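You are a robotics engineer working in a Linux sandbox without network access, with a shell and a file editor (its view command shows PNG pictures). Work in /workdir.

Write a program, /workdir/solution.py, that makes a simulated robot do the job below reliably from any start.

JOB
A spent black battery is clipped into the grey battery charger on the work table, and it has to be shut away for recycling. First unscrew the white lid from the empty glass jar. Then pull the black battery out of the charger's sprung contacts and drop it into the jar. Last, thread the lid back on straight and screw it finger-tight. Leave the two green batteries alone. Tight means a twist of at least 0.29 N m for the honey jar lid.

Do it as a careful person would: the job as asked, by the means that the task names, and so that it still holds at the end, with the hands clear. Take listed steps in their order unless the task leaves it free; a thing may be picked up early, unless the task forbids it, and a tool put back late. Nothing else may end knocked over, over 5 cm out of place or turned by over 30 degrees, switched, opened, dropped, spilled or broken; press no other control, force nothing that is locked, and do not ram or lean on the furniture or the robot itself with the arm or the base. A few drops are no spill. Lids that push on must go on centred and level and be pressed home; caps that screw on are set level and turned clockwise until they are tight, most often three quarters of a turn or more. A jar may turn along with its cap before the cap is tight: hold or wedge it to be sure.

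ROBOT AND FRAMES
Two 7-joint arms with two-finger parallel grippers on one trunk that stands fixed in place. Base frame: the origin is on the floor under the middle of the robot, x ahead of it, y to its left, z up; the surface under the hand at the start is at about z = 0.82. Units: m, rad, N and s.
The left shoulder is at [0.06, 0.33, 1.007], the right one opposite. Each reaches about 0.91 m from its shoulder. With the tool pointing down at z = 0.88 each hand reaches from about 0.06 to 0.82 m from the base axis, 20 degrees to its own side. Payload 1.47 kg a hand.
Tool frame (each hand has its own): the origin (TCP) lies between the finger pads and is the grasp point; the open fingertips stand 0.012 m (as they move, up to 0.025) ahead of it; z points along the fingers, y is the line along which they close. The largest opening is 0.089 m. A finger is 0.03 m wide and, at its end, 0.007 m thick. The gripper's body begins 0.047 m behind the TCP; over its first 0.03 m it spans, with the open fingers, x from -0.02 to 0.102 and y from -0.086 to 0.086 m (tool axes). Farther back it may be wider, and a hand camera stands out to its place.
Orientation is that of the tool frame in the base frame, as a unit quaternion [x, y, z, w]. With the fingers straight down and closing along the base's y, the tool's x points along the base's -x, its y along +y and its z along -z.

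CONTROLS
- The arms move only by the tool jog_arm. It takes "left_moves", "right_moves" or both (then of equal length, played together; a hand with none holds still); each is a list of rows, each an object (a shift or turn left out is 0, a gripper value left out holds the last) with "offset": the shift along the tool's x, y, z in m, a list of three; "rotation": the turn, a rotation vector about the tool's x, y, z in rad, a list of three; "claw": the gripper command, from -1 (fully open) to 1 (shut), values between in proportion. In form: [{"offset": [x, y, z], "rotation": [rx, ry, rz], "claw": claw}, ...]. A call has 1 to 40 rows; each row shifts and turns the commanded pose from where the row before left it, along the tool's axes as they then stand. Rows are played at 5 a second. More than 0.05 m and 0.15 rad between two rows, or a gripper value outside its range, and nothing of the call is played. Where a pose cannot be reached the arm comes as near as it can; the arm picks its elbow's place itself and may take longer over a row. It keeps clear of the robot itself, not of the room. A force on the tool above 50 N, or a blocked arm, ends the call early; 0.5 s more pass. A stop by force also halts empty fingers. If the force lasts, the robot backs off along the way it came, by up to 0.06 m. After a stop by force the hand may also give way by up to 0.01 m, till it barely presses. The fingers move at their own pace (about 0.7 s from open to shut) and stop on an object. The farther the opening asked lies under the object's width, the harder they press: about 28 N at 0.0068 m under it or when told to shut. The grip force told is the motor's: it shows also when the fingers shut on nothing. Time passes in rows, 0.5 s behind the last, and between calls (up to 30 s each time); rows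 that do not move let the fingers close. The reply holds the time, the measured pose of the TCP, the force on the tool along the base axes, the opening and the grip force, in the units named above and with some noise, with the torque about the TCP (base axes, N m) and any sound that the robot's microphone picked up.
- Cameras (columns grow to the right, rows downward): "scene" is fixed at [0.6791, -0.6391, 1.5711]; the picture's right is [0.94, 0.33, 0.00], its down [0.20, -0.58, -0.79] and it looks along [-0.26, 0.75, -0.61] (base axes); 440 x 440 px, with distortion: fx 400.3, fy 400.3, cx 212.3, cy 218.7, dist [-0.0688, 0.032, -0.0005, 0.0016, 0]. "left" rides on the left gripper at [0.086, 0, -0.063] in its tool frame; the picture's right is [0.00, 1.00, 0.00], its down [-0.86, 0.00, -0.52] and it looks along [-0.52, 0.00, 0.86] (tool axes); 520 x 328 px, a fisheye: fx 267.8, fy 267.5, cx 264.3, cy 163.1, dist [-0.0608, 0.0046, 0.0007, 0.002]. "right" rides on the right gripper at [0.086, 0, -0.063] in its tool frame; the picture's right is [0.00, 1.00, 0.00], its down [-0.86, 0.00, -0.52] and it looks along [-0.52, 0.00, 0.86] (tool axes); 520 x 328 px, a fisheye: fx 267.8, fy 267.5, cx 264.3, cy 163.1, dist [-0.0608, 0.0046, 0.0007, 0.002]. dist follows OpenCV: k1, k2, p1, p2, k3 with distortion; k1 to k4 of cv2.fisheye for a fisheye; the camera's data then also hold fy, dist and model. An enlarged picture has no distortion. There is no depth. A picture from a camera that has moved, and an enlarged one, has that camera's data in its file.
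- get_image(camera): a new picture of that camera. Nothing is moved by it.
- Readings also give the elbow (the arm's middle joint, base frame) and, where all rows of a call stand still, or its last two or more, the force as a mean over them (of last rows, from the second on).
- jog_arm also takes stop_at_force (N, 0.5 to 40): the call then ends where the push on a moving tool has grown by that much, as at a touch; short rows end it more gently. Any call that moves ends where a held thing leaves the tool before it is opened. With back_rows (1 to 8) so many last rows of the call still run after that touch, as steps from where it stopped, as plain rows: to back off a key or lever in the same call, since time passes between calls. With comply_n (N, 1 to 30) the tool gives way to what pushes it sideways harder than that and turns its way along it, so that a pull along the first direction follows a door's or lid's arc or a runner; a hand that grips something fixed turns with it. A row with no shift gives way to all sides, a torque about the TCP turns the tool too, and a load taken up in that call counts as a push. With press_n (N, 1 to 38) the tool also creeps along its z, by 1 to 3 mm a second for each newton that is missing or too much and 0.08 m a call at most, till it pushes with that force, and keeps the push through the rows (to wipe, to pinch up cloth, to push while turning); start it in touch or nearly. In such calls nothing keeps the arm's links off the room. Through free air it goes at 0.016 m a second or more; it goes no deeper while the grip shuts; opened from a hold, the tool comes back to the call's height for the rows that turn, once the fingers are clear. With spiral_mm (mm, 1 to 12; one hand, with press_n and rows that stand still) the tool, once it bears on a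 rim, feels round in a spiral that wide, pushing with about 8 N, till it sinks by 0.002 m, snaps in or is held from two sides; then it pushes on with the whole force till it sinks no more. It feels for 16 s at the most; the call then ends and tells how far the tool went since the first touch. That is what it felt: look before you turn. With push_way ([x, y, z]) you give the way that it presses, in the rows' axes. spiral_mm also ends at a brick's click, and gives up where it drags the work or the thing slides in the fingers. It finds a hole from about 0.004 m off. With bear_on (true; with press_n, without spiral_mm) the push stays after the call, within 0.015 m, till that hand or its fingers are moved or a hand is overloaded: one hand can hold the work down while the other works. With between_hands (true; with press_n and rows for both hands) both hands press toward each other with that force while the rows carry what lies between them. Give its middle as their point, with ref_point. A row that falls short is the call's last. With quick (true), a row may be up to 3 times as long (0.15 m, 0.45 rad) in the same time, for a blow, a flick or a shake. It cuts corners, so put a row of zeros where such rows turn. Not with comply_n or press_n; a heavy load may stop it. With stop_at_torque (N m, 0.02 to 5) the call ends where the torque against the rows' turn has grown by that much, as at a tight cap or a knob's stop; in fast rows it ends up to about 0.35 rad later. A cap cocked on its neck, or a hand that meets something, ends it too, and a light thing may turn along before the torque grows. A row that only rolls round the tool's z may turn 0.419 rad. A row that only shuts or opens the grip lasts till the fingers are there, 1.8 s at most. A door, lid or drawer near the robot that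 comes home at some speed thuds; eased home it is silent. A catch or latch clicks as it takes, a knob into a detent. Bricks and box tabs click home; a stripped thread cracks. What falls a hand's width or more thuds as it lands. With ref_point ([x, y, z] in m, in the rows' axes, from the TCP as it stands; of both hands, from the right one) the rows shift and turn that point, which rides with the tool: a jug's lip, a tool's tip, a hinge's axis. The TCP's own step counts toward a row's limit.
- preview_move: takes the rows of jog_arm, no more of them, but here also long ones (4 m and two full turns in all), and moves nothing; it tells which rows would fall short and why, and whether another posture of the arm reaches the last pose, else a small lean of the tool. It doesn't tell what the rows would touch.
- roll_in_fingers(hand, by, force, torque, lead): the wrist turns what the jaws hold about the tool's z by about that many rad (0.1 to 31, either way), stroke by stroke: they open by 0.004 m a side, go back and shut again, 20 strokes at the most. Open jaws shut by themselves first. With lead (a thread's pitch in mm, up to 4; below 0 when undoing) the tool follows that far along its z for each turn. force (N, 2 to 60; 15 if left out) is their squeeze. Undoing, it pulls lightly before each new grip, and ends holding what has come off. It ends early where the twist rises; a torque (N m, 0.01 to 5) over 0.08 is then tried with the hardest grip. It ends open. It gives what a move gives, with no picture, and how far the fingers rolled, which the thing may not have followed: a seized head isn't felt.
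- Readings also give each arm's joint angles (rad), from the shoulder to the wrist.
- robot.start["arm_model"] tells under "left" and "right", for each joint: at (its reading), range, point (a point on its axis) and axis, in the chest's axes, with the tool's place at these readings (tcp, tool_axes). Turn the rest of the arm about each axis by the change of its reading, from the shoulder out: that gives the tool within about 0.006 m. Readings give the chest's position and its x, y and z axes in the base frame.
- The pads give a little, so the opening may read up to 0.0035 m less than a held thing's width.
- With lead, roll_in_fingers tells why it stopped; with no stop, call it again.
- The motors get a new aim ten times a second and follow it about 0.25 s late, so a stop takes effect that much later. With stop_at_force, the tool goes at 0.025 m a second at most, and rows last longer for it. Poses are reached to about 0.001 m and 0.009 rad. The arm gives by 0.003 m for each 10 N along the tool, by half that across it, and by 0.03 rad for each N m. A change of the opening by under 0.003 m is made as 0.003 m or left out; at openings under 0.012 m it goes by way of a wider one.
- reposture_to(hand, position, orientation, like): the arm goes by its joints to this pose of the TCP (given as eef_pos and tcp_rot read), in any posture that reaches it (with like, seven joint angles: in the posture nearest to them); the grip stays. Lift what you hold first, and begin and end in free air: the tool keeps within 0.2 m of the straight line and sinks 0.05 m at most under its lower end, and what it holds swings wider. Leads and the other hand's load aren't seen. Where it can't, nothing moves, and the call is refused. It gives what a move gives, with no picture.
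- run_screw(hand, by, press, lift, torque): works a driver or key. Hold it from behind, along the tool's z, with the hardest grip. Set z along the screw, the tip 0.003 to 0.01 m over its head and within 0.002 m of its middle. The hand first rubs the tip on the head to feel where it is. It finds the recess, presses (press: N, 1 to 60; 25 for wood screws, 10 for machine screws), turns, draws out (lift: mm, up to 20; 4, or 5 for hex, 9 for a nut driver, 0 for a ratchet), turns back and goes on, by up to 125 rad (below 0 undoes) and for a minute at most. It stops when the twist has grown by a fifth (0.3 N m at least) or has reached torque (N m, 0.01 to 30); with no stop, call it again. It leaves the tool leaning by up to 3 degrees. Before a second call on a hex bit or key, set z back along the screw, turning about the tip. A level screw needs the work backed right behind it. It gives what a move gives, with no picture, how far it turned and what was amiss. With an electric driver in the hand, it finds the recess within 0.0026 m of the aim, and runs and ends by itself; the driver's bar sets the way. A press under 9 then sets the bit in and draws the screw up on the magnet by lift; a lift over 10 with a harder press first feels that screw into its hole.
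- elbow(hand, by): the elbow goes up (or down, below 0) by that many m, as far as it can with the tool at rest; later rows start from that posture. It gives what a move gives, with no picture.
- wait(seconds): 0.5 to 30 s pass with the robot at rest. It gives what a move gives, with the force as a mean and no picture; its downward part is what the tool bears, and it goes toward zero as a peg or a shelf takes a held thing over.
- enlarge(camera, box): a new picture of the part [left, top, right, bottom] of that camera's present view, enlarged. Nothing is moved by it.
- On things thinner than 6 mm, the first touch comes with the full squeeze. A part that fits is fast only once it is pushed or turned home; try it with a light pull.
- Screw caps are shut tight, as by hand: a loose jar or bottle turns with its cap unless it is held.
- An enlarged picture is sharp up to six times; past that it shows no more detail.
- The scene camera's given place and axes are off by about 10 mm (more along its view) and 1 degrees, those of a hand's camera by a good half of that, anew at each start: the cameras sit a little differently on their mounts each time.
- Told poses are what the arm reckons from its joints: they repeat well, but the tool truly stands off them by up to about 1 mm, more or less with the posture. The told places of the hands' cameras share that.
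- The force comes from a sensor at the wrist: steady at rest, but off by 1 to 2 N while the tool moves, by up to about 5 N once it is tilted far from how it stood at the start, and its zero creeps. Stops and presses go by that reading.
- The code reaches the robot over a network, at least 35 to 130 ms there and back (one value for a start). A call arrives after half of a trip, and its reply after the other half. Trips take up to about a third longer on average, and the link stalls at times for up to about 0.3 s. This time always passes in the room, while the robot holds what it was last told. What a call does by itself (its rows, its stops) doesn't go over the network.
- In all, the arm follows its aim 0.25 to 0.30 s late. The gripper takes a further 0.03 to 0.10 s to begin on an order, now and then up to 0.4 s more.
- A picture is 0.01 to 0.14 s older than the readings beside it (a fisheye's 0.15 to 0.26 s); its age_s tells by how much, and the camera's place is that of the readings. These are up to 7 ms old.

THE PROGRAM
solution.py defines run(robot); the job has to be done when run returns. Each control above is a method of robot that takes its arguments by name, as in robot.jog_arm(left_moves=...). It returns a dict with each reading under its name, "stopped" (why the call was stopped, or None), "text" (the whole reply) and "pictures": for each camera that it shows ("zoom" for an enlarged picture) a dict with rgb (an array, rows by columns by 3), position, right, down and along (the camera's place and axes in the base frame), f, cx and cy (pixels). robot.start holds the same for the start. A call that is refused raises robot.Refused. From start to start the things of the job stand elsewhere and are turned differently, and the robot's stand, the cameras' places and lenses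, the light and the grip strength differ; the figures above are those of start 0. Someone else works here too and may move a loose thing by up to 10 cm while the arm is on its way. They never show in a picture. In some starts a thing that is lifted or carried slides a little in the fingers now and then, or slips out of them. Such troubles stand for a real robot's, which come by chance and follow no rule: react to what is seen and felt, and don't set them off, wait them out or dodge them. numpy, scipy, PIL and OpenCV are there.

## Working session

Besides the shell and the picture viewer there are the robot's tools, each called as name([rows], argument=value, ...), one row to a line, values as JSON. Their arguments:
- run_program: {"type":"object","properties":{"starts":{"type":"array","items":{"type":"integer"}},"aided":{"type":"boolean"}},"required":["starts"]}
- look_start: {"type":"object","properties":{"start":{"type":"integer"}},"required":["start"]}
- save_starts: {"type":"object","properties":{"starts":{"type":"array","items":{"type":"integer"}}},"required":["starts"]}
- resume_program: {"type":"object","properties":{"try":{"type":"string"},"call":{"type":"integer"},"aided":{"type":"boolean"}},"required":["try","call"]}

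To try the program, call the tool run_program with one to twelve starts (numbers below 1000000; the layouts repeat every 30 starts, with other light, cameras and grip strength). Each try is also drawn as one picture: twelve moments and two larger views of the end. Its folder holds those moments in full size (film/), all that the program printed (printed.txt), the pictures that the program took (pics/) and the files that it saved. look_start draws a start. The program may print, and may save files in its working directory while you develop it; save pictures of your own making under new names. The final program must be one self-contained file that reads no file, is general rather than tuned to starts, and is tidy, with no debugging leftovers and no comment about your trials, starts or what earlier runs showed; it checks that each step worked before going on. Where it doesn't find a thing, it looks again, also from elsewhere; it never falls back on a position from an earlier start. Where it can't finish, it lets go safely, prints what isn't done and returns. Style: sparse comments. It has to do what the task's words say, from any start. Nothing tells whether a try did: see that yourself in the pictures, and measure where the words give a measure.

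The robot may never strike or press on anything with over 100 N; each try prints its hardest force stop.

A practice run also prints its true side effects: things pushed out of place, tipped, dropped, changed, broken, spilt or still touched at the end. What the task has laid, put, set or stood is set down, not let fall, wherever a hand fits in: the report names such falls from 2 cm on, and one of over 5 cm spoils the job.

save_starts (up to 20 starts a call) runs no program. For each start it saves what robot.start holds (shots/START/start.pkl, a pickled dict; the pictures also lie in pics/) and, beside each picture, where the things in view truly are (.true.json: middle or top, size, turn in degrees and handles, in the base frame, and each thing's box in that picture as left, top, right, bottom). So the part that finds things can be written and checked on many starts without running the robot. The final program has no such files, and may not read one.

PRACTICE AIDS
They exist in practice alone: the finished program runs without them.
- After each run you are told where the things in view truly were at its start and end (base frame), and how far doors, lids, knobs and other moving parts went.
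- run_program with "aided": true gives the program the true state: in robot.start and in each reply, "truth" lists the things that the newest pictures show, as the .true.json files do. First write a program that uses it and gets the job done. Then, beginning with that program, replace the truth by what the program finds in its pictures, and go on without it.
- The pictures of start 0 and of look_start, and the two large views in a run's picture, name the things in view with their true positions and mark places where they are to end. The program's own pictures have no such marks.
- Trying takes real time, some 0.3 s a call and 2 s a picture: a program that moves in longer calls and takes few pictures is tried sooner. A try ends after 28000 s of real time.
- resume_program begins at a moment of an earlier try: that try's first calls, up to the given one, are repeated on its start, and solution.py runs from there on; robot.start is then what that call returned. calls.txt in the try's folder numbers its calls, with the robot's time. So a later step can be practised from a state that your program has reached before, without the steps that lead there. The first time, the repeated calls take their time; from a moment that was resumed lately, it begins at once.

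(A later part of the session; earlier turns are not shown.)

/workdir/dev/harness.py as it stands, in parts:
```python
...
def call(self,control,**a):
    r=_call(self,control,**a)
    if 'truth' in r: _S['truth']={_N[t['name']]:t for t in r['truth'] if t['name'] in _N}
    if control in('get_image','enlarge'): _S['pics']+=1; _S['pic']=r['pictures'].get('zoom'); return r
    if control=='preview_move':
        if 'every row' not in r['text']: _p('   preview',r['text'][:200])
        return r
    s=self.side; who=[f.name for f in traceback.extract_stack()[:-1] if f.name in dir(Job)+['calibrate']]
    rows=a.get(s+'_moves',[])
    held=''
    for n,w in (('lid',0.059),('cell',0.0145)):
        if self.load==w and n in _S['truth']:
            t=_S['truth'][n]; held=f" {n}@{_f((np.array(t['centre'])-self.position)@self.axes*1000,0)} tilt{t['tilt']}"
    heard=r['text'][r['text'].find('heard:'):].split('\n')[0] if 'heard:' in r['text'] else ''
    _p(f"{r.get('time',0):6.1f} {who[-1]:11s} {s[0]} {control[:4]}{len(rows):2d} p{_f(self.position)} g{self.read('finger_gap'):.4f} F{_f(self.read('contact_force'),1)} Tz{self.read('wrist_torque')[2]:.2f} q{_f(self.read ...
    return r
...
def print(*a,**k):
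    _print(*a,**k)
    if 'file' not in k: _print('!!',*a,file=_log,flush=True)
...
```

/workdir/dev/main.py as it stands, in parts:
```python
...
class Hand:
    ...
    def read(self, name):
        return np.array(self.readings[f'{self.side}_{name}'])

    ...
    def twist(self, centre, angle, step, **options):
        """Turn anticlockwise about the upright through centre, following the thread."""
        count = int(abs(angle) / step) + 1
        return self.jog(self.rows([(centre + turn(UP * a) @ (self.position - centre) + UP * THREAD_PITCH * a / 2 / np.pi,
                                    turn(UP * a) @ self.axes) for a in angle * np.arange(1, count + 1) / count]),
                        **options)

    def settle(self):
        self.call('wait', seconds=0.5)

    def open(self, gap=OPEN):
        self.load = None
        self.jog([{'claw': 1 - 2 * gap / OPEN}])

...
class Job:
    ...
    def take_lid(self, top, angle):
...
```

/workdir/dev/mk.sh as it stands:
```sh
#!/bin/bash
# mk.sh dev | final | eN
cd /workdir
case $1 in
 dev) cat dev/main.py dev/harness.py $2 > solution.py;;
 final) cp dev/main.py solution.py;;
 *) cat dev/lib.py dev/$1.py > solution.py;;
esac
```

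```bash
cd /workdir; for s in 102 103 104 105; do echo == $s; cat runs/014_start$s/printed.txt | head; grep -E "CAL|INJAR|!!|preview|heard" runs/014_start$s/log.txt | cut -c1-220; done; tail -75 runs/014_start102/log.txt | cut -c1-170
```

```text
== 102
The battery is shut in the jar.
     CAL [4.6 1.7 -14.9 11.3 10.8 3.3] 0.98
     CAL [-2.9 1.1 -4.7 2.6 2.9 5.5] 0.85
 178.7 drop_cell   l jog_ 1 p[0.3533 -0.0400 0.9528] g0.0293 F[0.5 -1.3 0.8] Tz-0.13 q[0.8 0.0 -0.4 2.5 1.7 1.3 -2.5] heard: thud 
     INJAR 0.282
!! The battery is shut in the jar.
== 103
The battery is shut in the jar.
     CAL [-5.0 0.5 -2.3 12.7 3.8 4.8] 0.84
     CAL [0.7 7.0 -14.0 -10.0 -2.7 4.1] 0.86
     INJAR 0.157
!! The battery is shut in the jar.
== 104
The battery is shut in the jar.
     CAL [0.8 -1.2 6.7 2.3 5.3 -0.1] 0.94
     CAL [-4.2 1.1 8.8 -4.8 3.5 2.5] 0.95
 178.8 drop_cell   l jog_ 1 p[0.3467 -0.1168 0.9526] g0.0291 F[-2.3 3.1 4.1] Tz0.40 q[1.1 0.1 -0.4 2.4 1.9 1.2 -2.5] heard: thud 
     INJAR 0.253
!! The battery is shut in the jar.
== 105
The battery is shut in the jar.
     CAL [2.1 0.1 -10.2 7.3 1.4 -4.7] 1.0
     CAL [-9.0 4.2 1.8 2.0 11.2 -2.8] 0.97
 195.7 drop_cell   l jog_ 1 p[0.3947 -0.1630 0.9535] g0.0292 F[0.0 0.9 -0.1] Tz0.04 q[1.0 0.3 -0.3 2.1 1.9 1.2 -2.4] heard: thud 
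     INJAR 0.276
!! The battery is shut in the jar.
 238.0 screw_on    r jog_ 1 p[0.3498 -0.0633 0.9431] g0.0589 F[0.5 0.6 0.1] Tz0.01 q[0.0 -0.3 0.7 2.4 0.2 1.0 1.7]  
 240.7 screw_on    r jog_10 p[0.3497 -0.0633 0.9422] g0.0589 F[0.3 0.4 3.0] Tz0.04 q[-0.1 -0.3 0.8 2.4 0.3 1.0 2.6]  
 241.7 take_lid    r jog_ 1 p[0.3497 -0.0631 0.9413] g0.0729 F[-0.1 0.2 0.1] Tz0.00 q[-0.1 -0.4 0.8 2.4 0.3 1.0 2.6]  
 244.0 take_lid    r jog_ 8 p[0.3499 -0.0633 0.9431] g0.0729 F[-0.1 0.1 0.1] Tz0.00 q[0.0 -0.3 0.7 2.3 0.2 1.0 1.8]  
 245.1 take_lid    r wait 0 p[0.3500 -0.0634 0.9431] g0.0729 F[0.0 0.0 0.1] Tz0.00 q[0.0 -0.3 0.7 2.3 0.2 1.0 1.8]  
 246.7 take_lid    r jog_ 1 p[0.3500 -0.0634 0.9433] g0.0589 F[-0.1 0.0 0.0] Tz0.00 q[0.0 -0.3 0.7 2.3 0.2 1.0 1.8]  
 247.8 take_lid    r wait 0 p[0.3500 -0.0634 0.9433] g0.0589 F[0.0 -0.1 0.1] Tz0.00 q[0.0 -0.3 0.7 2.3 0.2 1.0 1.8]  
 249.0 screw_on    r jog_ 3 p[0.3501 -0.0635 0.9432] g0.0589 F[-0.2 0.1 0.0] Tz0.05 q[-0.0 -0.3 0.7 2.3 0.2 1.0 1.9]  
 250.3 screw_on    r jog_ 3 p[0.3500 -0.0634 0.9431] g0.0589 F[0.3 -0.1 0.0] Tz0.05 q[-0.0 -0.3 0.7 2.3 0.2 1.0 2.0]  
 251.5 screw_on    r jog_ 3 p[0.3499 -0.0635 0.9430] g0.0589 F[0.5 0.3 0.1] Tz0.06 q[-0.0 -0.3 0.7 2.3 0.2 1.0 2.1]  
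 252.8 screw_on    r jog_ 3 p[0.3498 -0.0636 0.9430] g0.0589 F[-0.5 -0.3 0.5] Tz0.05 q[-0.1 -0.3 0.8 2.3 0.2 1.0 2.3]  
 254.0 screw_on    r jog_ 3 p[0.3501 -0.0635 0.9428] g0.0589 F[0.6 0.2 0.1] Tz0.06 q[-0.1 -0.3 0.8 2.3 0.3 1.1 2.4]  
 255.3 screw_on    r jog_ 3 p[0.3499 -0.0637 0.9428] g0.0589 F[0.5 0.8 0.0] Tz0.04 q[-0.1 -0.3 0.8 2.3 0.3 1.1 2.5]  
 256.6 screw_on    r jog_ 3 p[0.3501 -0.0637 0.9427] g0.0589 F[0.3 0.6 0.1] Tz0.06 q[-0.1 -0.3 0.8 2.3 0.3 1.1 2.6]  
 257.8 screw_on    r jog_ 3 p[0.3500 -0.0638 0.9426] g0.0589 F[0.5 0.3 0.1] Tz0.03 q[-0.1 -0.3 0.8 2.3 0.3 1.1 2.7]  
 258.9 take_lid    r jog_ 1 p[0.3499 -0.0637 0.9426] g0.0733 F[-0.2 0.0 0.0] Tz0.00 q[-0.2 -0.3 0.8 2.3 0.3 1.1 2.7]  
 261.3 take_lid    r jog_ 9 p[0.3508 -0.0625 0.9430] g0.0733 F[0.0 0.1 0.2] Tz0.00 q[0.0 -0.3 0.7 2.3 0.2 1.0 1.8]  
 262.2 take_lid    r jog_ 1 p[0.3497 -0.0629 0.9427] g0.0733 F[-0.1 -0.1 0.1] Tz0.00 q[0.0 -0.3 0.7 2.3 0.2 1.0 1.8]  
 263.3 take_lid    r wait 0 p[0.3497 -0.0628 0.9427] g0.0733 F[-0.1 0.0 0.1] Tz0.00 q[0.0 -0.3 0.7 2.3 0.2 1.0 1.8]  
 264.9 take_lid    r jog_ 1 p[0.3495 -0.0630 0.9428] g0.0597 F[0.6 0.3 0.2] Tz0.00 q[0.0 -0.3 0.7 2.3 0.2 1.0 1.8]  
 266.0 take_lid    r wait 0 p[0.3495 -0.0630 0.9428] g0.0597 F[0.7 0.3 0.1] Tz0.00 q[0.0 -0.3 0.7 2.3 0.2 1.0 1.8]  
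 267.2 screw_on    r jog_ 3 p[0.3496 -0.0629 0.9427] g0.0597 F[0.6 0.2 0.1] Tz0.05 q[0.0 -0.3 0.7 2.3 0.2 1.0 1.9]  
 268.5 screw_on    r jog_ 3 p[0.3498 -0.0629 0.9427] g0.0597 F[0.4 0.3 -0.1] Tz0.04 q[-0.0 -0.3 0.7 2.3 0.2 1.0 2.0]  
 269.8 screw_on    r jog_ 3 p[0.3496 -0.0628 0.9426] g0.0597 F[1.6 0.4 0.0] Tz0.06 q[-0.0 -0.3 0.7 2.3 0.2 1.0 2.1]  
 271.0 screw_on    r jog_ 3 p[0.3498 -0.0628 0.9425] g0.0597 F[1.2 0.2 0.1] Tz0.03 q[-0.1 -0.3 0.7 2.3 0.2 1.0 2.3]  
 272.2 screw_on    r jog_ 3 p[0.3498 -0.0629 0.9424] g0.0597 F[1.6 0.5 0.0] Tz0.06 q[-0.1 -0.3 0.8 2.3 0.3 1.0 2.4]  
 273.5 screw_on    r jog_ 3 p[0.3498 -0.0629 0.9423] g0.0597 F[2.2 0.6 0.1] Tz0.06 q[-0.1 -0.3 0.8 2.3 0.3 1.0 2.5]  
 274.9 screw_on    r jog_ 3 p[0.3494 -0.0630 0.9423] g0.0597 F[3.2 -0.1 0.4] Tz0.05 q[-0.1 -0.3 0.8 2.4 0.3 1.0 2.6]  
 276.1 screw_on    r jog_ 3 p[0.3496 -0.0631 0.9422] g0.0597 F[1.5 0.2 0.8] Tz0.06 q[-0.1 -0.3 0.8 2.3 0.3 1.0 2.7]  
 277.2 take_lid    r jog_ 1 p[0.3491 -0.0628 0.9426] g0.0725 F[0.0 0.2 0.0] Tz-0.01 q[-0.1 -0.3 0.8 2.3 0.3 1.0 2.8]  
 279.6 take_lid    r jog_ 9 p[0.3504 -0.0628 0.9429] g0.0725 F[0.0 0.1 0.2] Tz0.00 q[0.0 -0.3 0.7 2.3 0.2 1.0 1.8]  
 280.5 take_lid    r jog_ 1 p[0.3494 -0.0631 0.9416] g0.0725 F[0.1 0.1 0.0] Tz-0.01 q[0.0 -0.3 0.7 2.3 0.2 1.0 1.8]  
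 281.6 take_lid    r wait 0 p[0.3495 -0.0631 0.9417] g0.0725 F[0.0 0.0 0.1] Tz0.00 q[0.0 -0.3 0.7 2.3 0.2 1.0 1.8]  
 283.2 take_lid    r jog_ 1 p[0.3498 -0.0632 0.9419] g0.0589 F[0.0 -0.4 0.3] Tz0.00 q[0.0 -0.3 0.7 2.4 0.2 1.0 1.8]  
 284.3 take_lid    r wait 0 p[0.3498 -0.0631 0.9419] g0.0589 F[0.1 -0.4 0.3] Tz0.00 q[0.0 -0.3 0.7 2.4 0.2 1.0 1.8]  
 285.5 screw_on    r jog_ 3 p[0.3498 -0.0632 0.9418] g0.0589 F[0.2 -0.2 0.1] Tz0.05 q[0.0 -0.3 0.7 2.4 0.2 1.0 1.9]  
 286.8 screw_on    r jog_ 3 p[0.3499 -0.0633 0.9418] g0.0589 F[0.1 0.0 0.3] Tz0.06 q[-0.0 -0.3 0.7 2.4 0.2 1.0 2.0]  
 288.0 screw_on    r jog_ 3 p[0.3499 -0.0632 0.9417] g0.0589 F[0.3 -0.1 0.2] Tz0.05 q[-0.0 -0.3 0.7 2.4 0.2 1.0 2.1]  
 289.3 screw_on    r jog_ 3 p[0.3499 -0.0630 0.9415] g0.0589 F[0.5 -1.7 0.2] Tz0.04 q[-0.0 -0.3 0.7 2.3 0.2 1.0 2.3]  
 290.6 screw_on    r jog_ 3 p[0.3497 -0.0631 0.9415] g0.0589 F[0.8 -0.5 0.1] Tz0.05 q[-0.1 -0.3 0.8 2.3 0.3 1.0 2.4]  
 291.8 screw_on    r jog_ 3 p[0.3498 -0.0632 0.9414] g0.0589 F[0.9 -0.5 0.2] Tz0.06 q[-0.1 -0.3 0.8 2.3 0.3 1.0 2.5]  
 293.1 screw_on    r jog_ 3 p[0.3502 -0.0629 0.9412] g0.0589 F[0.7 -1.5 0.3] Tz0.05 q[-0.1 -0.3 0.8 2.3 0.3 1.0 2.6]  
 294.3 screw_on    r jog_ 3 p[0.3500 -0.0630 0.9411] g0.0589 F[1.1 -0.5 0.2] Tz0.06 q[-0.1 -0.3 0.8 2.3 0.3 1.0 2.7]  
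 295.4 take_lid    r jog_ 1 p[0.3493 -0.0626 0.9410] g0.0733 F[0.0 0.1 0.1] Tz0.00 q[-0.1 -0.3 0.8 2.3 0.3 1.0 2.8]  
 297.8 take_lid    r jog_ 9 p[0.3501 -0.0629 0.9416] g0.0733 F[-0.1 0.1 0.4] Tz0.00 q[0.0 -0.3 0.7 2.3 0.2 1.0 1.8]  
 298.9 take_lid    r wait 0 p[0.3501 -0.0631 0.9415] g0.0733 F[-0.2 0.2 0.2] Tz0.00 q[0.0 -0.3 0.7 2.3 0.2 1.0 1.8]  
 300.7 take_lid    r jog_ 1 p[0.3499 -0.0631 0.9416] g0.0585 F[-0.1 0.0 0.2] Tz0.00 q[0.0 -0.3 0.7 2.3 0.2 1.0 1.8]  
 301.8 take_lid    r wait 0 p[0.3499 -0.0631 0.9416] g0.0585 F[-0.1 0.1 0.4] Tz0.00 q[0.0 -0.3 0.7 2.3 0.2 1.0 1.8]  
 303.1 screw_on    r jog_ 3 p[0.3499 -0.0631 0.9415] g0.0585 F[0.0 0.2 0.2] Tz0.05 q[0.0 -0.3 0.7 2.3 0.2 1.0 1.9]  
 304.5 screw_on    r jog_ 3 p[0.3500 -0.0631 0.9414] g0.0585 F[0.3 0.1 0.3] Tz0.10 q[0.0 -0.3 0.7 2.3 0.2 1.0 2.0]  
 305.7 screw_on    r jog_ 3 p[0.3499 -0.0631 0.9414] g0.0585 F[0.1 -0.2 0.1] Tz0.24 q[-0.0 -0.3 0.7 2.3 0.2 1.0 2.1]  
 306.6 screw_on    r jog_ 1 p[0.3499 -0.0631 0.9413] g0.0585 F[-0.1 -0.3 0.2] Tz0.30 q[-0.0 -0.3 0.7 2.3 0.2 1.0 2.2]  
 307.4 screw_on    r jog_ 1 p[0.3499 -0.0631 0.9413] g0.0585 F[-0.1 -0.3 0.0] Tz0.33 q[-0.0 -0.3 0.7 2.3 0.2 1.0 2.2]  
 308.3 screw_on    r jog_ 1 p[0.3499 -0.0631 0.9413] g0.0585 F[-0.1 -0.3 0.1] Tz0.36 q[-0.0 -0.3 0.7 2.3 0.2 1.0 2.2]  
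 309.1 screw_on    r jog_ 1 p[0.3499 -0.0631 0.9413] g0.0585 F[0.0 -0.3 0.1] Tz0.38 q[-0.0 -0.3 0.7 2.3 0.2 1.0 2.2]  
 310.0 screw_on    r jog_ 1 p[0.3499 -0.0631 0.9413] g0.0585 F[-0.2 -0.3 0.1] Tz0.42 q[-0.0 -0.3 0.7 2.3 0.2 1.0 2.2]  
 310.8 screw_on    r jog_ 1 p[0.3499 -0.0631 0.9413] g0.0585 F[0.0 -0.3 0.2] Tz0.42 q[-0.0 -0.3 0.7 2.3 0.2 1.0 2.3]  
 311.7 screw_on    r jog_ 1 p[0.3499 -0.0631 0.9412] g0.0585 F[-0.2 -0.3 0.1] Tz0.46 q[-0.0 -0.3 0.7 2.3 0.2 1.0 2.3]  
 312.8 screw_on    r wait 0 p[0.3499 -0.0631 0.9413] g0.0585 F[-0.2 -0.2 0.1] Tz0.46 q[-0.0 -0.3 0.7 2.3 0.2 1.0 2.3]  
 313.9 close_jar   r jog_ 1 p[0.3499 -0.0631 0.9413] g0.0889 F[0.0 0.2 0.2] Tz-0.01 q[-0.0 -0.3 0.7 2.3 0.2 1.0 2.3]  
 315.1 close_jar   r jog_ 3 p[0.3500 -0.0633 1.0113] g0.0889 F[0.0 -0.1 0.1] Tz0.00 q[-0.1 -0.4 0.7 2.2 0.3 1.3 2.3]  
 316.2 over_jar    r jog_ 2 p[0.3498 -0.0620 0.9755] g0.0889 F[0.4 0.9 1.0] Tz0.00 q[-0.0 -0.3 0.7 2.3 0.2 1.1 2.1]  
 317.3 over_jar    r wait 0 p[0.3502 -0.0623 0.9758] g0.0889 F[0.1 0.2 0.1] Tz0.00 q[-0.0 -0.3 0.7 2.3 0.2 1.1 2.1]  
     SEE shut r pic61 [0.3499 -0.0635 0.9319] share 0.73 err[-0.1 -0.5 0.9] tilt0
     SEE shut r pic62 [0.3501 -0.0788 0.9196] share 0.00 err[0.1 -15.8 -11.4] tilt0
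 318.5 withdraw    r jog_ 1 p[0.3502 -0.0623 0.9758] g0.0889 F[0.1 0.2 0.1] Tz0.00 q[-0.0 -0.3 0.7 2.3 0.2 1.1 2.1]  
 319.8 withdraw    r jog_ 3 p[0.3497 -0.0625 1.0450] g0.0889 F[-0.2 -0.1 0.0] Tz-0.01 q[-0.0 -0.4 0.7 2.1 0.2 1.3 2.1]  
 322.4 withdraw    r jog_10 p[0.3793 -0.3797 1.1214] g0.0889 F[0.4 0.0 0.5] Tz0.00 q[-0.2 -0.5 0.0 2.1 0.0 1.6 1.4]  
 323.3 withdraw    r jog_ 1 p[0.3795 -0.3794 1.1209] g0.0889 F[0.0 0.1 0.2] Tz-0.01 q[-0.2 -0.5 0.0 2.1 0.0 1.6 1.4]  
 324.3 withdraw    l jog_ 1 p[0.3506 -0.0525 0.8860] g0.0835 F[0.6 -1.1 1.0] Tz-0.14 q[1.1 0.3 -0.7 2.5 1.8 1.4 -2.7]  
 325.6 withdraw    l jog_ 3 p[0.3622 0.0150 0.9005] g0.0835 F[0.9 -1.3 0.9] Tz-0.19 q[1.0 0.2 -0.7 2.5 1.6 1.5 -2.7]  
 326.8 withdraw    l jog_ 3 p[0.3624 0.0150 1.0001] g0.0835 F[0.6 -1.1 1.2] Tz-0.16 q[1.0 -0.2 -0.7 2.5 1.4 1.2 -2.4]  
 329.9 withdraw    l jog_12 p[0.3704 0.3803 1.1207] g0.0835 F[0.7 -0.2 0.1] Tz0.00 q[0.4 -0.6 -0.4 2.1 -0.2 1.6 -1.5]  
 330.9 withdraw    l jog_ 1 p[0.3705 0.3802 1.1205] g0.0889 F[0.7 0.2 0.1] Tz0.00 q[0.4 -0.6 -0.4 2.1 -0.2 1.6 -1.5]  
!! The battery is shut in the jar.
```

View /workdir/runs/014_start103/film.png

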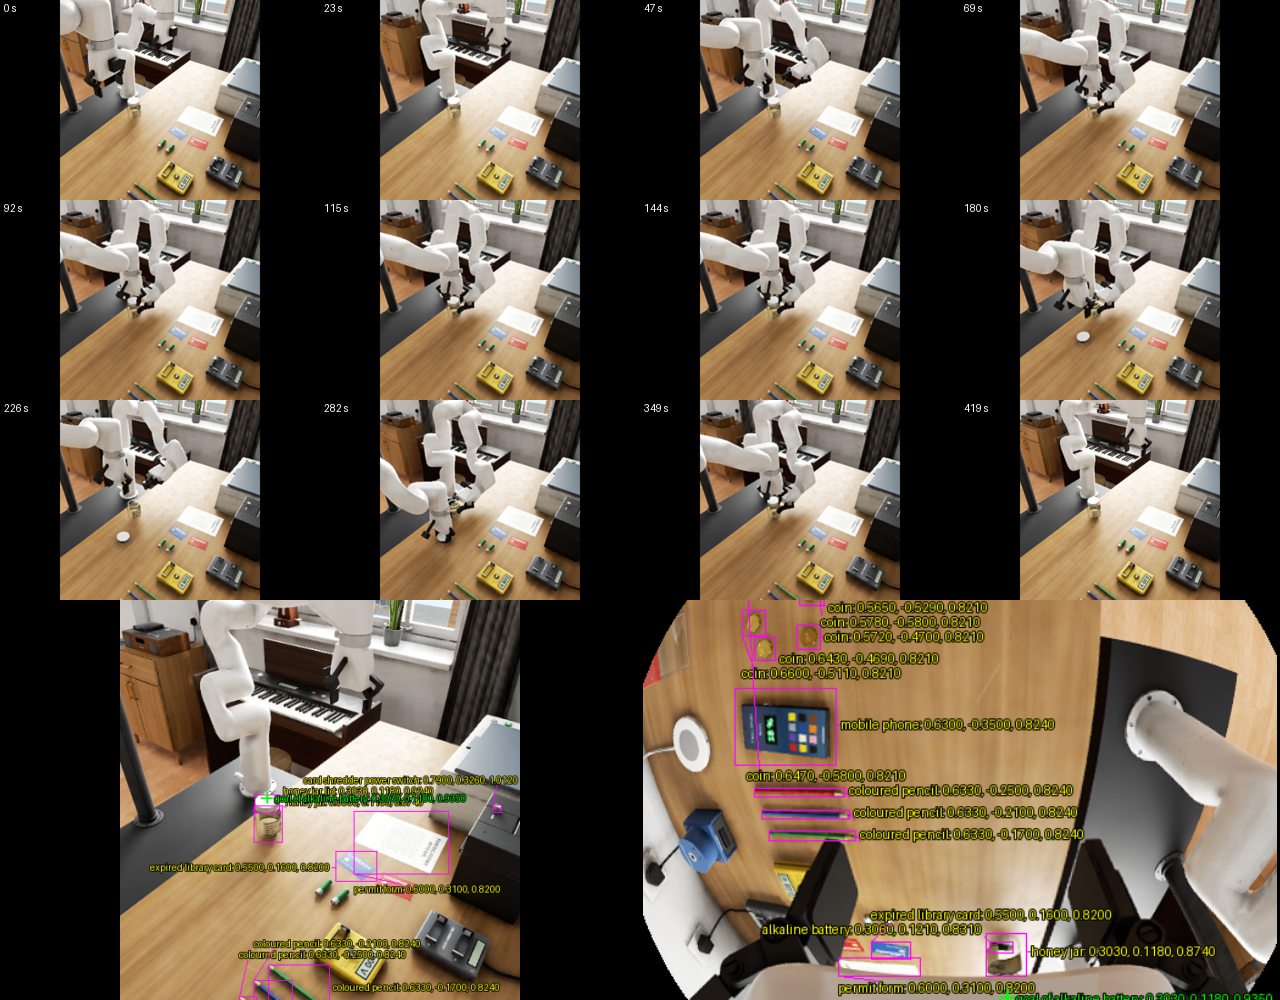

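```bash
cd /workdir && tail -22 runs/014_start102/calls.txt | cut -c1-120; cat > dev/x_break.py <<'EOF'

def run(robot):
    job=Job(robot); r=job.right
    jar=np.array([0.3499,-0.0631,0.93])
    r.open(); r.settle()
    _,idle=job.take_lid(np.array([jar[0],jar[1],0.9315]),-0.4)
    out=[]
    for i in range(40):
        r.twist(jar,0.015,0.05); out.append(round(r.read('wrist_torque')[2]-idle,2))
    print(out)
EOF
bash dev/mk.sh dev dev/x_break.py
```

```text
272 308.3 s jog_arm
273 309.1 s jog_arm
274 310.0 s jog_arm
275 310.8 s jog_arm
276 311.7 s jog_arm
277 312.8 s wait
278 313.9 s jog_arm
279 315.1 s jog_arm
280 316.2 s jog_arm
281 317.3 s wait
282 317.4 s get_image
283 317.5 s enlarge
284 317.6 s enlarge
285 318.5 s jog_arm
286 319.8 s jog_arm
287 322.4 s jog_arm
288 323.3 s jog_arm
289 324.3 s jog_arm
290 325.6 s jog_arm
291 326.8 s jog_arm
292 329.9 s jog_arm
293 330.9 s jog_arm
```

resume_program(try="014_start102", call=278, aided=true)

```text
start 102: the program crashed; ended at 315 s after 1 calls; force stops 0; side effects: preserve is still touched; picture: runs/015_start102/film.png
truly, at the start (base frame, m): honey jar middle [0.348, -0.063, 0.874], turned -93.0 degrees; alkaline battery middle [0.715, 0.03, 0.853], turned 90.0 degrees; honey jar lid middle [0.348, -0.063, 0.924], turned -93.0 degrees; expired library card middle [0.5, 0.11, 0.82], turned -100.0 degrees; rechargeable battery middle [0.479, 0.0, 0.827], turned -91.0 degrees; rechargeable battery middle [0.524, 0.0, 0.827], turned -98.0 degrees; permit form middle [0.55, 0.26, 0.82], its own corners [[0.44, 0.327, 0.82], [0.45, 0.179, 0.82], [0.66, 0.194, 0.82], [0.649, 0.341, 0.82]], 100% lying open; expired pool card middle [0.61, 0.11, 0.82], turned -82.0 degrees; test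 bay sprung contact middle [0.585, -0.086, 0.851], slid to -0.0 (shut 0.0, open 0.005); card shredder power switch middle [0.74, 0.276, 1.012], slid to 0.0 (shut 0.0, open 0.012); coloured pencil middle [0.583, -0.22, 0.824], turned 179.0 degrees; coloured pencil middle [0.583, -0.26, 0.824], turned 179.0 degrees
truly, at the end (base frame, m): honey jar middle [0.349, -0.063, 0.874], turned -92.0 degrees; alkaline battery middle [0.339, -0.059, 0.832], turned 85.0 degrees; honey jar lid middle [0.35, -0.063, 0.924], turned -75.0 degrees; rechargeable battery middle [0.479, 0.0, 0.827], turned -91.0 degrees; rechargeable battery middle [0.524, 0.0, 0.827], turned -98.0 degrees; expired library card middle [0.5, 0.11, 0.82], turned -100.0 degrees; test bay sprung contact middle [0.585, -0.086, 0.851], slid to -0.0 (shut 0.0, open 0.005); battery tester middle [0.62, -0.11, 0.838], turned -90.0 degrees; battery tester test button middle [0.625, -0.11, 0.847], slid to -0.0 (shut 0.0, open 0.003); coloured pencil middle [0.583, -0.22, 0.824], turned 179.0 degrees; expired pool card middle [0.61, 0.11, 0.82], turned -82.0 degrees; coloured pencil middle [0.583, -0.26, 0.824], turned 179.0 degrees; coloured pencil middle [0.583, -0.3, 0.824], turned 178.0 degrees; permit form middle [0.55, 0.26, 0.82], its own corners [[0.44, 0.327, 0.82], [0.45, 0.179, 0.82], [0.66, 0.194, 0.82], [0.649, 0.341, 0.82]], 100% lying open; front charging bay sprung contact middle [0.735, 0.054, 0.853], slid to -0.0 (shut 0.0, open 0.005); mobile phone middle [0.58, -0.4, 0.824], turned -100.0 degrees
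truly, parts that move: test bay sprung contact slides from 0 (shut) to 5 (open) mm: -0 at the start, -0 to -0 on the way, -0 at the end; card shredder power switch slides from 0 (shut) to 12 (open) mm: 0 at the start, 0 to 0 on the way, 0 at the end; copier lid turns from 0 (shut) to 88 (open) degrees: -0 at the start, -0 to -0 on the way, -0 at the end; battery tester test button slides from 0 (shut) to 3 (open) mm: -0 at the start, -0 to -0 on the way, -0 at the end; front charging bay sprung contact slides from 0 (shut) to 5 (open) mm: -0 at the start, -0 to -0 on the way, -0 at the end; back charging bay sprung contact slides from 0 (shut) to 5 (open) mm: -0 at the start, -0 to -0 on the way, -0 at the end; shredder bin slides from 0 (shut) to 100 (open) mm: 0 at the start, 0 to 0 on the way, 0 at the end; sharpener shavings drawer slides from 0 (shut) to 45 (open) mm: -0 at the start, -0 to -0 on the way, -0 at the end
Traceback (most recent call last):
  File "solution.py", line 974, in run
    r.open(); r.settle()
    ~~~~~~^^
  File "solution.py", line 496, in open
    self.jog([{'claw': 1 - 2 * gap / OPEN}])
    ~~~~~~~~^^^^^^^^^^^^^^^^^^^^^^^^^^^^^^^^
  File "solution.py", line 436, in jog
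    stopped = self.call('jog_arm', **{f'{self.side}_moves': rows[first:first + 40]}, **options)['stopped']
              ~~~~~~~~~^^^^^^^^^^^^^^^^^^^^^^^^^^^^^^^^^^^^^^^^^^^^^^^^^^^^^^^^^^^^^^^^^^^^^^^^
  File "solution.py", line 939, in call
    _p(f"{r.get('time',0):6.1f} {who[-1]:11s} {s[0]} {control[:4]}{len(rows):2d} p{_f(self.position)} g{self.read('finger_gap'):.4f} F{_f(self.read('contact_force'),1)} Tz{self.read('wrist_torque')[2]:.2f} q{_f(self.read('joint angles'),1)}{held} {heard} {(r['stopped'] or '')[:150]}")
                                 ~~~^^^^
IndexError: list index out of range
```

```bash
cd /workdir && sed -i "s/+\['calibrate'\]\]/+['calibrate']] or ['-']/" dev/harness.py && bash dev/mk.sh dev dev/x_break.py
```

```text
(no output)
```

resume_program(try="014_start102", call=278, aided=true)

```text
start 102: the program ran to its end; ended at 358 s after 49 calls; force stops 0; side effects: preserve is still touched; preserve/cap is still touched; picture: runs/016_start102/film.png
truly, at the start (base frame, m): honey jar middle [0.348, -0.063, 0.874], turned -93.0 degrees; alkaline battery middle [0.715, 0.03, 0.853], turned 90.0 degrees; honey jar lid middle [0.348, -0.063, 0.924], turned -93.0 degrees; expired library card middle [0.5, 0.11, 0.82], turned -100.0 degrees; rechargeable battery middle [0.479, 0.0, 0.827], turned -91.0 degrees; rechargeable battery middle [0.524, 0.0, 0.827], turned -98.0 degrees; permit form middle [0.55, 0.26, 0.82], its own corners [[0.44, 0.327, 0.82], [0.45, 0.179, 0.82], [0.66, 0.194, 0.82], [0.649, 0.341, 0.82]], 100% lying open; expired pool card middle [0.61, 0.11, 0.82], turned -82.0 degrees; test bay sprung contact middle [0.585, -0.086, 0.851], slid to -0.0 (shut 0.0, open 0.005); card shredder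 power switch middle [0.74, 0.276, 1.012], slid to 0.0 (shut 0.0, open 0.012); coloured pencil middle [0.583, -0.22, 0.824], turned 179.0 degrees; coloured pencil middle [0.583, -0.26, 0.824], turned 179.0 degrees
truly, at the end (base frame, m): honey jar middle [0.35, -0.063, 0.874], turned -92.0 degrees; alkaline battery middle [0.339, -0.06, 0.831], turned 86.0 degrees; honey jar lid middle [0.35, -0.063, 0.925], turned -41.0 degrees; rechargeable battery middle [0.479, 0.0, 0.827], turned -91.0 degrees; rechargeable battery middle [0.524, 0.0, 0.827], turned -98.0 degrees; expired library card middle [0.5, 0.11, 0.82], turned -100.0 degrees; test bay sprung contact middle [0.585, -0.086, 0.851], slid to -0.0 (shut 0.0, open 0.005); battery tester middle [0.62, -0.11, 0.838], turned -90.0 degrees; battery tester test button middle [0.625, -0.11, 0.847], slid to -0.0 (shut 0.0, open 0.003); coloured pencil middle [0.583, -0.22, 0.824], turned 179.0 degrees; expired pool card middle [0.61, 0.11, 0.82], turned -82.0 degrees; coloured pencil middle [0.583, -0.26, 0.824], turned 179.0 degrees; coloured pencil middle [0.583, -0.3, 0.824], turned 178.0 degrees; permit form middle [0.55, 0.26, 0.82], its own corners [[0.44, 0.327, 0.82], [0.45, 0.179, 0.82], [0.66, 0.194, 0.82], [0.649, 0.341, 0.82]], 100% lying open; front charging bay sprung contact middle [0.735, 0.054, 0.853], slid to -0.0 (shut 0.0, open 0.005); mobile phone middle [0.58, -0.4, 0.824], turned -100.0 degrees
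truly, parts that move: test bay sprung contact slides from 0 (shut) to 5 (open) mm: -0 at the start, -0 to -0 on the way, -0 at the end; card shredder power switch slides from 0 (shut) to 12 (open) mm: 0 at the start, 0 to 0 on the way, 0 at the end; battery tester test button slides from 0 (shut) to 3 (open) mm: -0 at the start, -0 to -0 on the way, -0 at the end; front charging bay sprung contact slides from 0 (shut) to 5 (open) mm: -0 at the start, -0 to -0 on the way, -0 at the end
[np.float64(-0.16), np.float64(-0.37), np.float64(-0.46), np.float64(-0.41), np.float64(-0.41), np.float64(-0.4), np.float64(-0.37), np.float64(-0.36), np.float64(-0.29), np.float64(-0.29), np.float64(-0.31), np.float64(-0.25), np.float64(-0.22), np.float64(-0.26), np.float64(-0.21), np.float64(-0.21), np.float64(-0.17), np.float64(-0.15), np.float64(-0.14), np.float64(-0.11), np.float64(-0.11), np.float64(-0.09), np.float64(-0.08), np.float64(-0.05), np.float64(-0.06), np.float64(-0.06), np.float64(-0.06), np.float64(-0.06), np.float64(-0.05), np.float64(-0.06), np.float64(-0.05), np.float64(-0.06), np.float64(-0.05), np.float64(-0.06), np.float64(-0.05), np.float64(-0.06), np.float64(-0.05), np.float64(-0.05), np.float64(-0.06), np.float64(-0.05)]
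```

```bash
cd /workdir && bash dev/mk.sh dev
```

```text
(no output)
```

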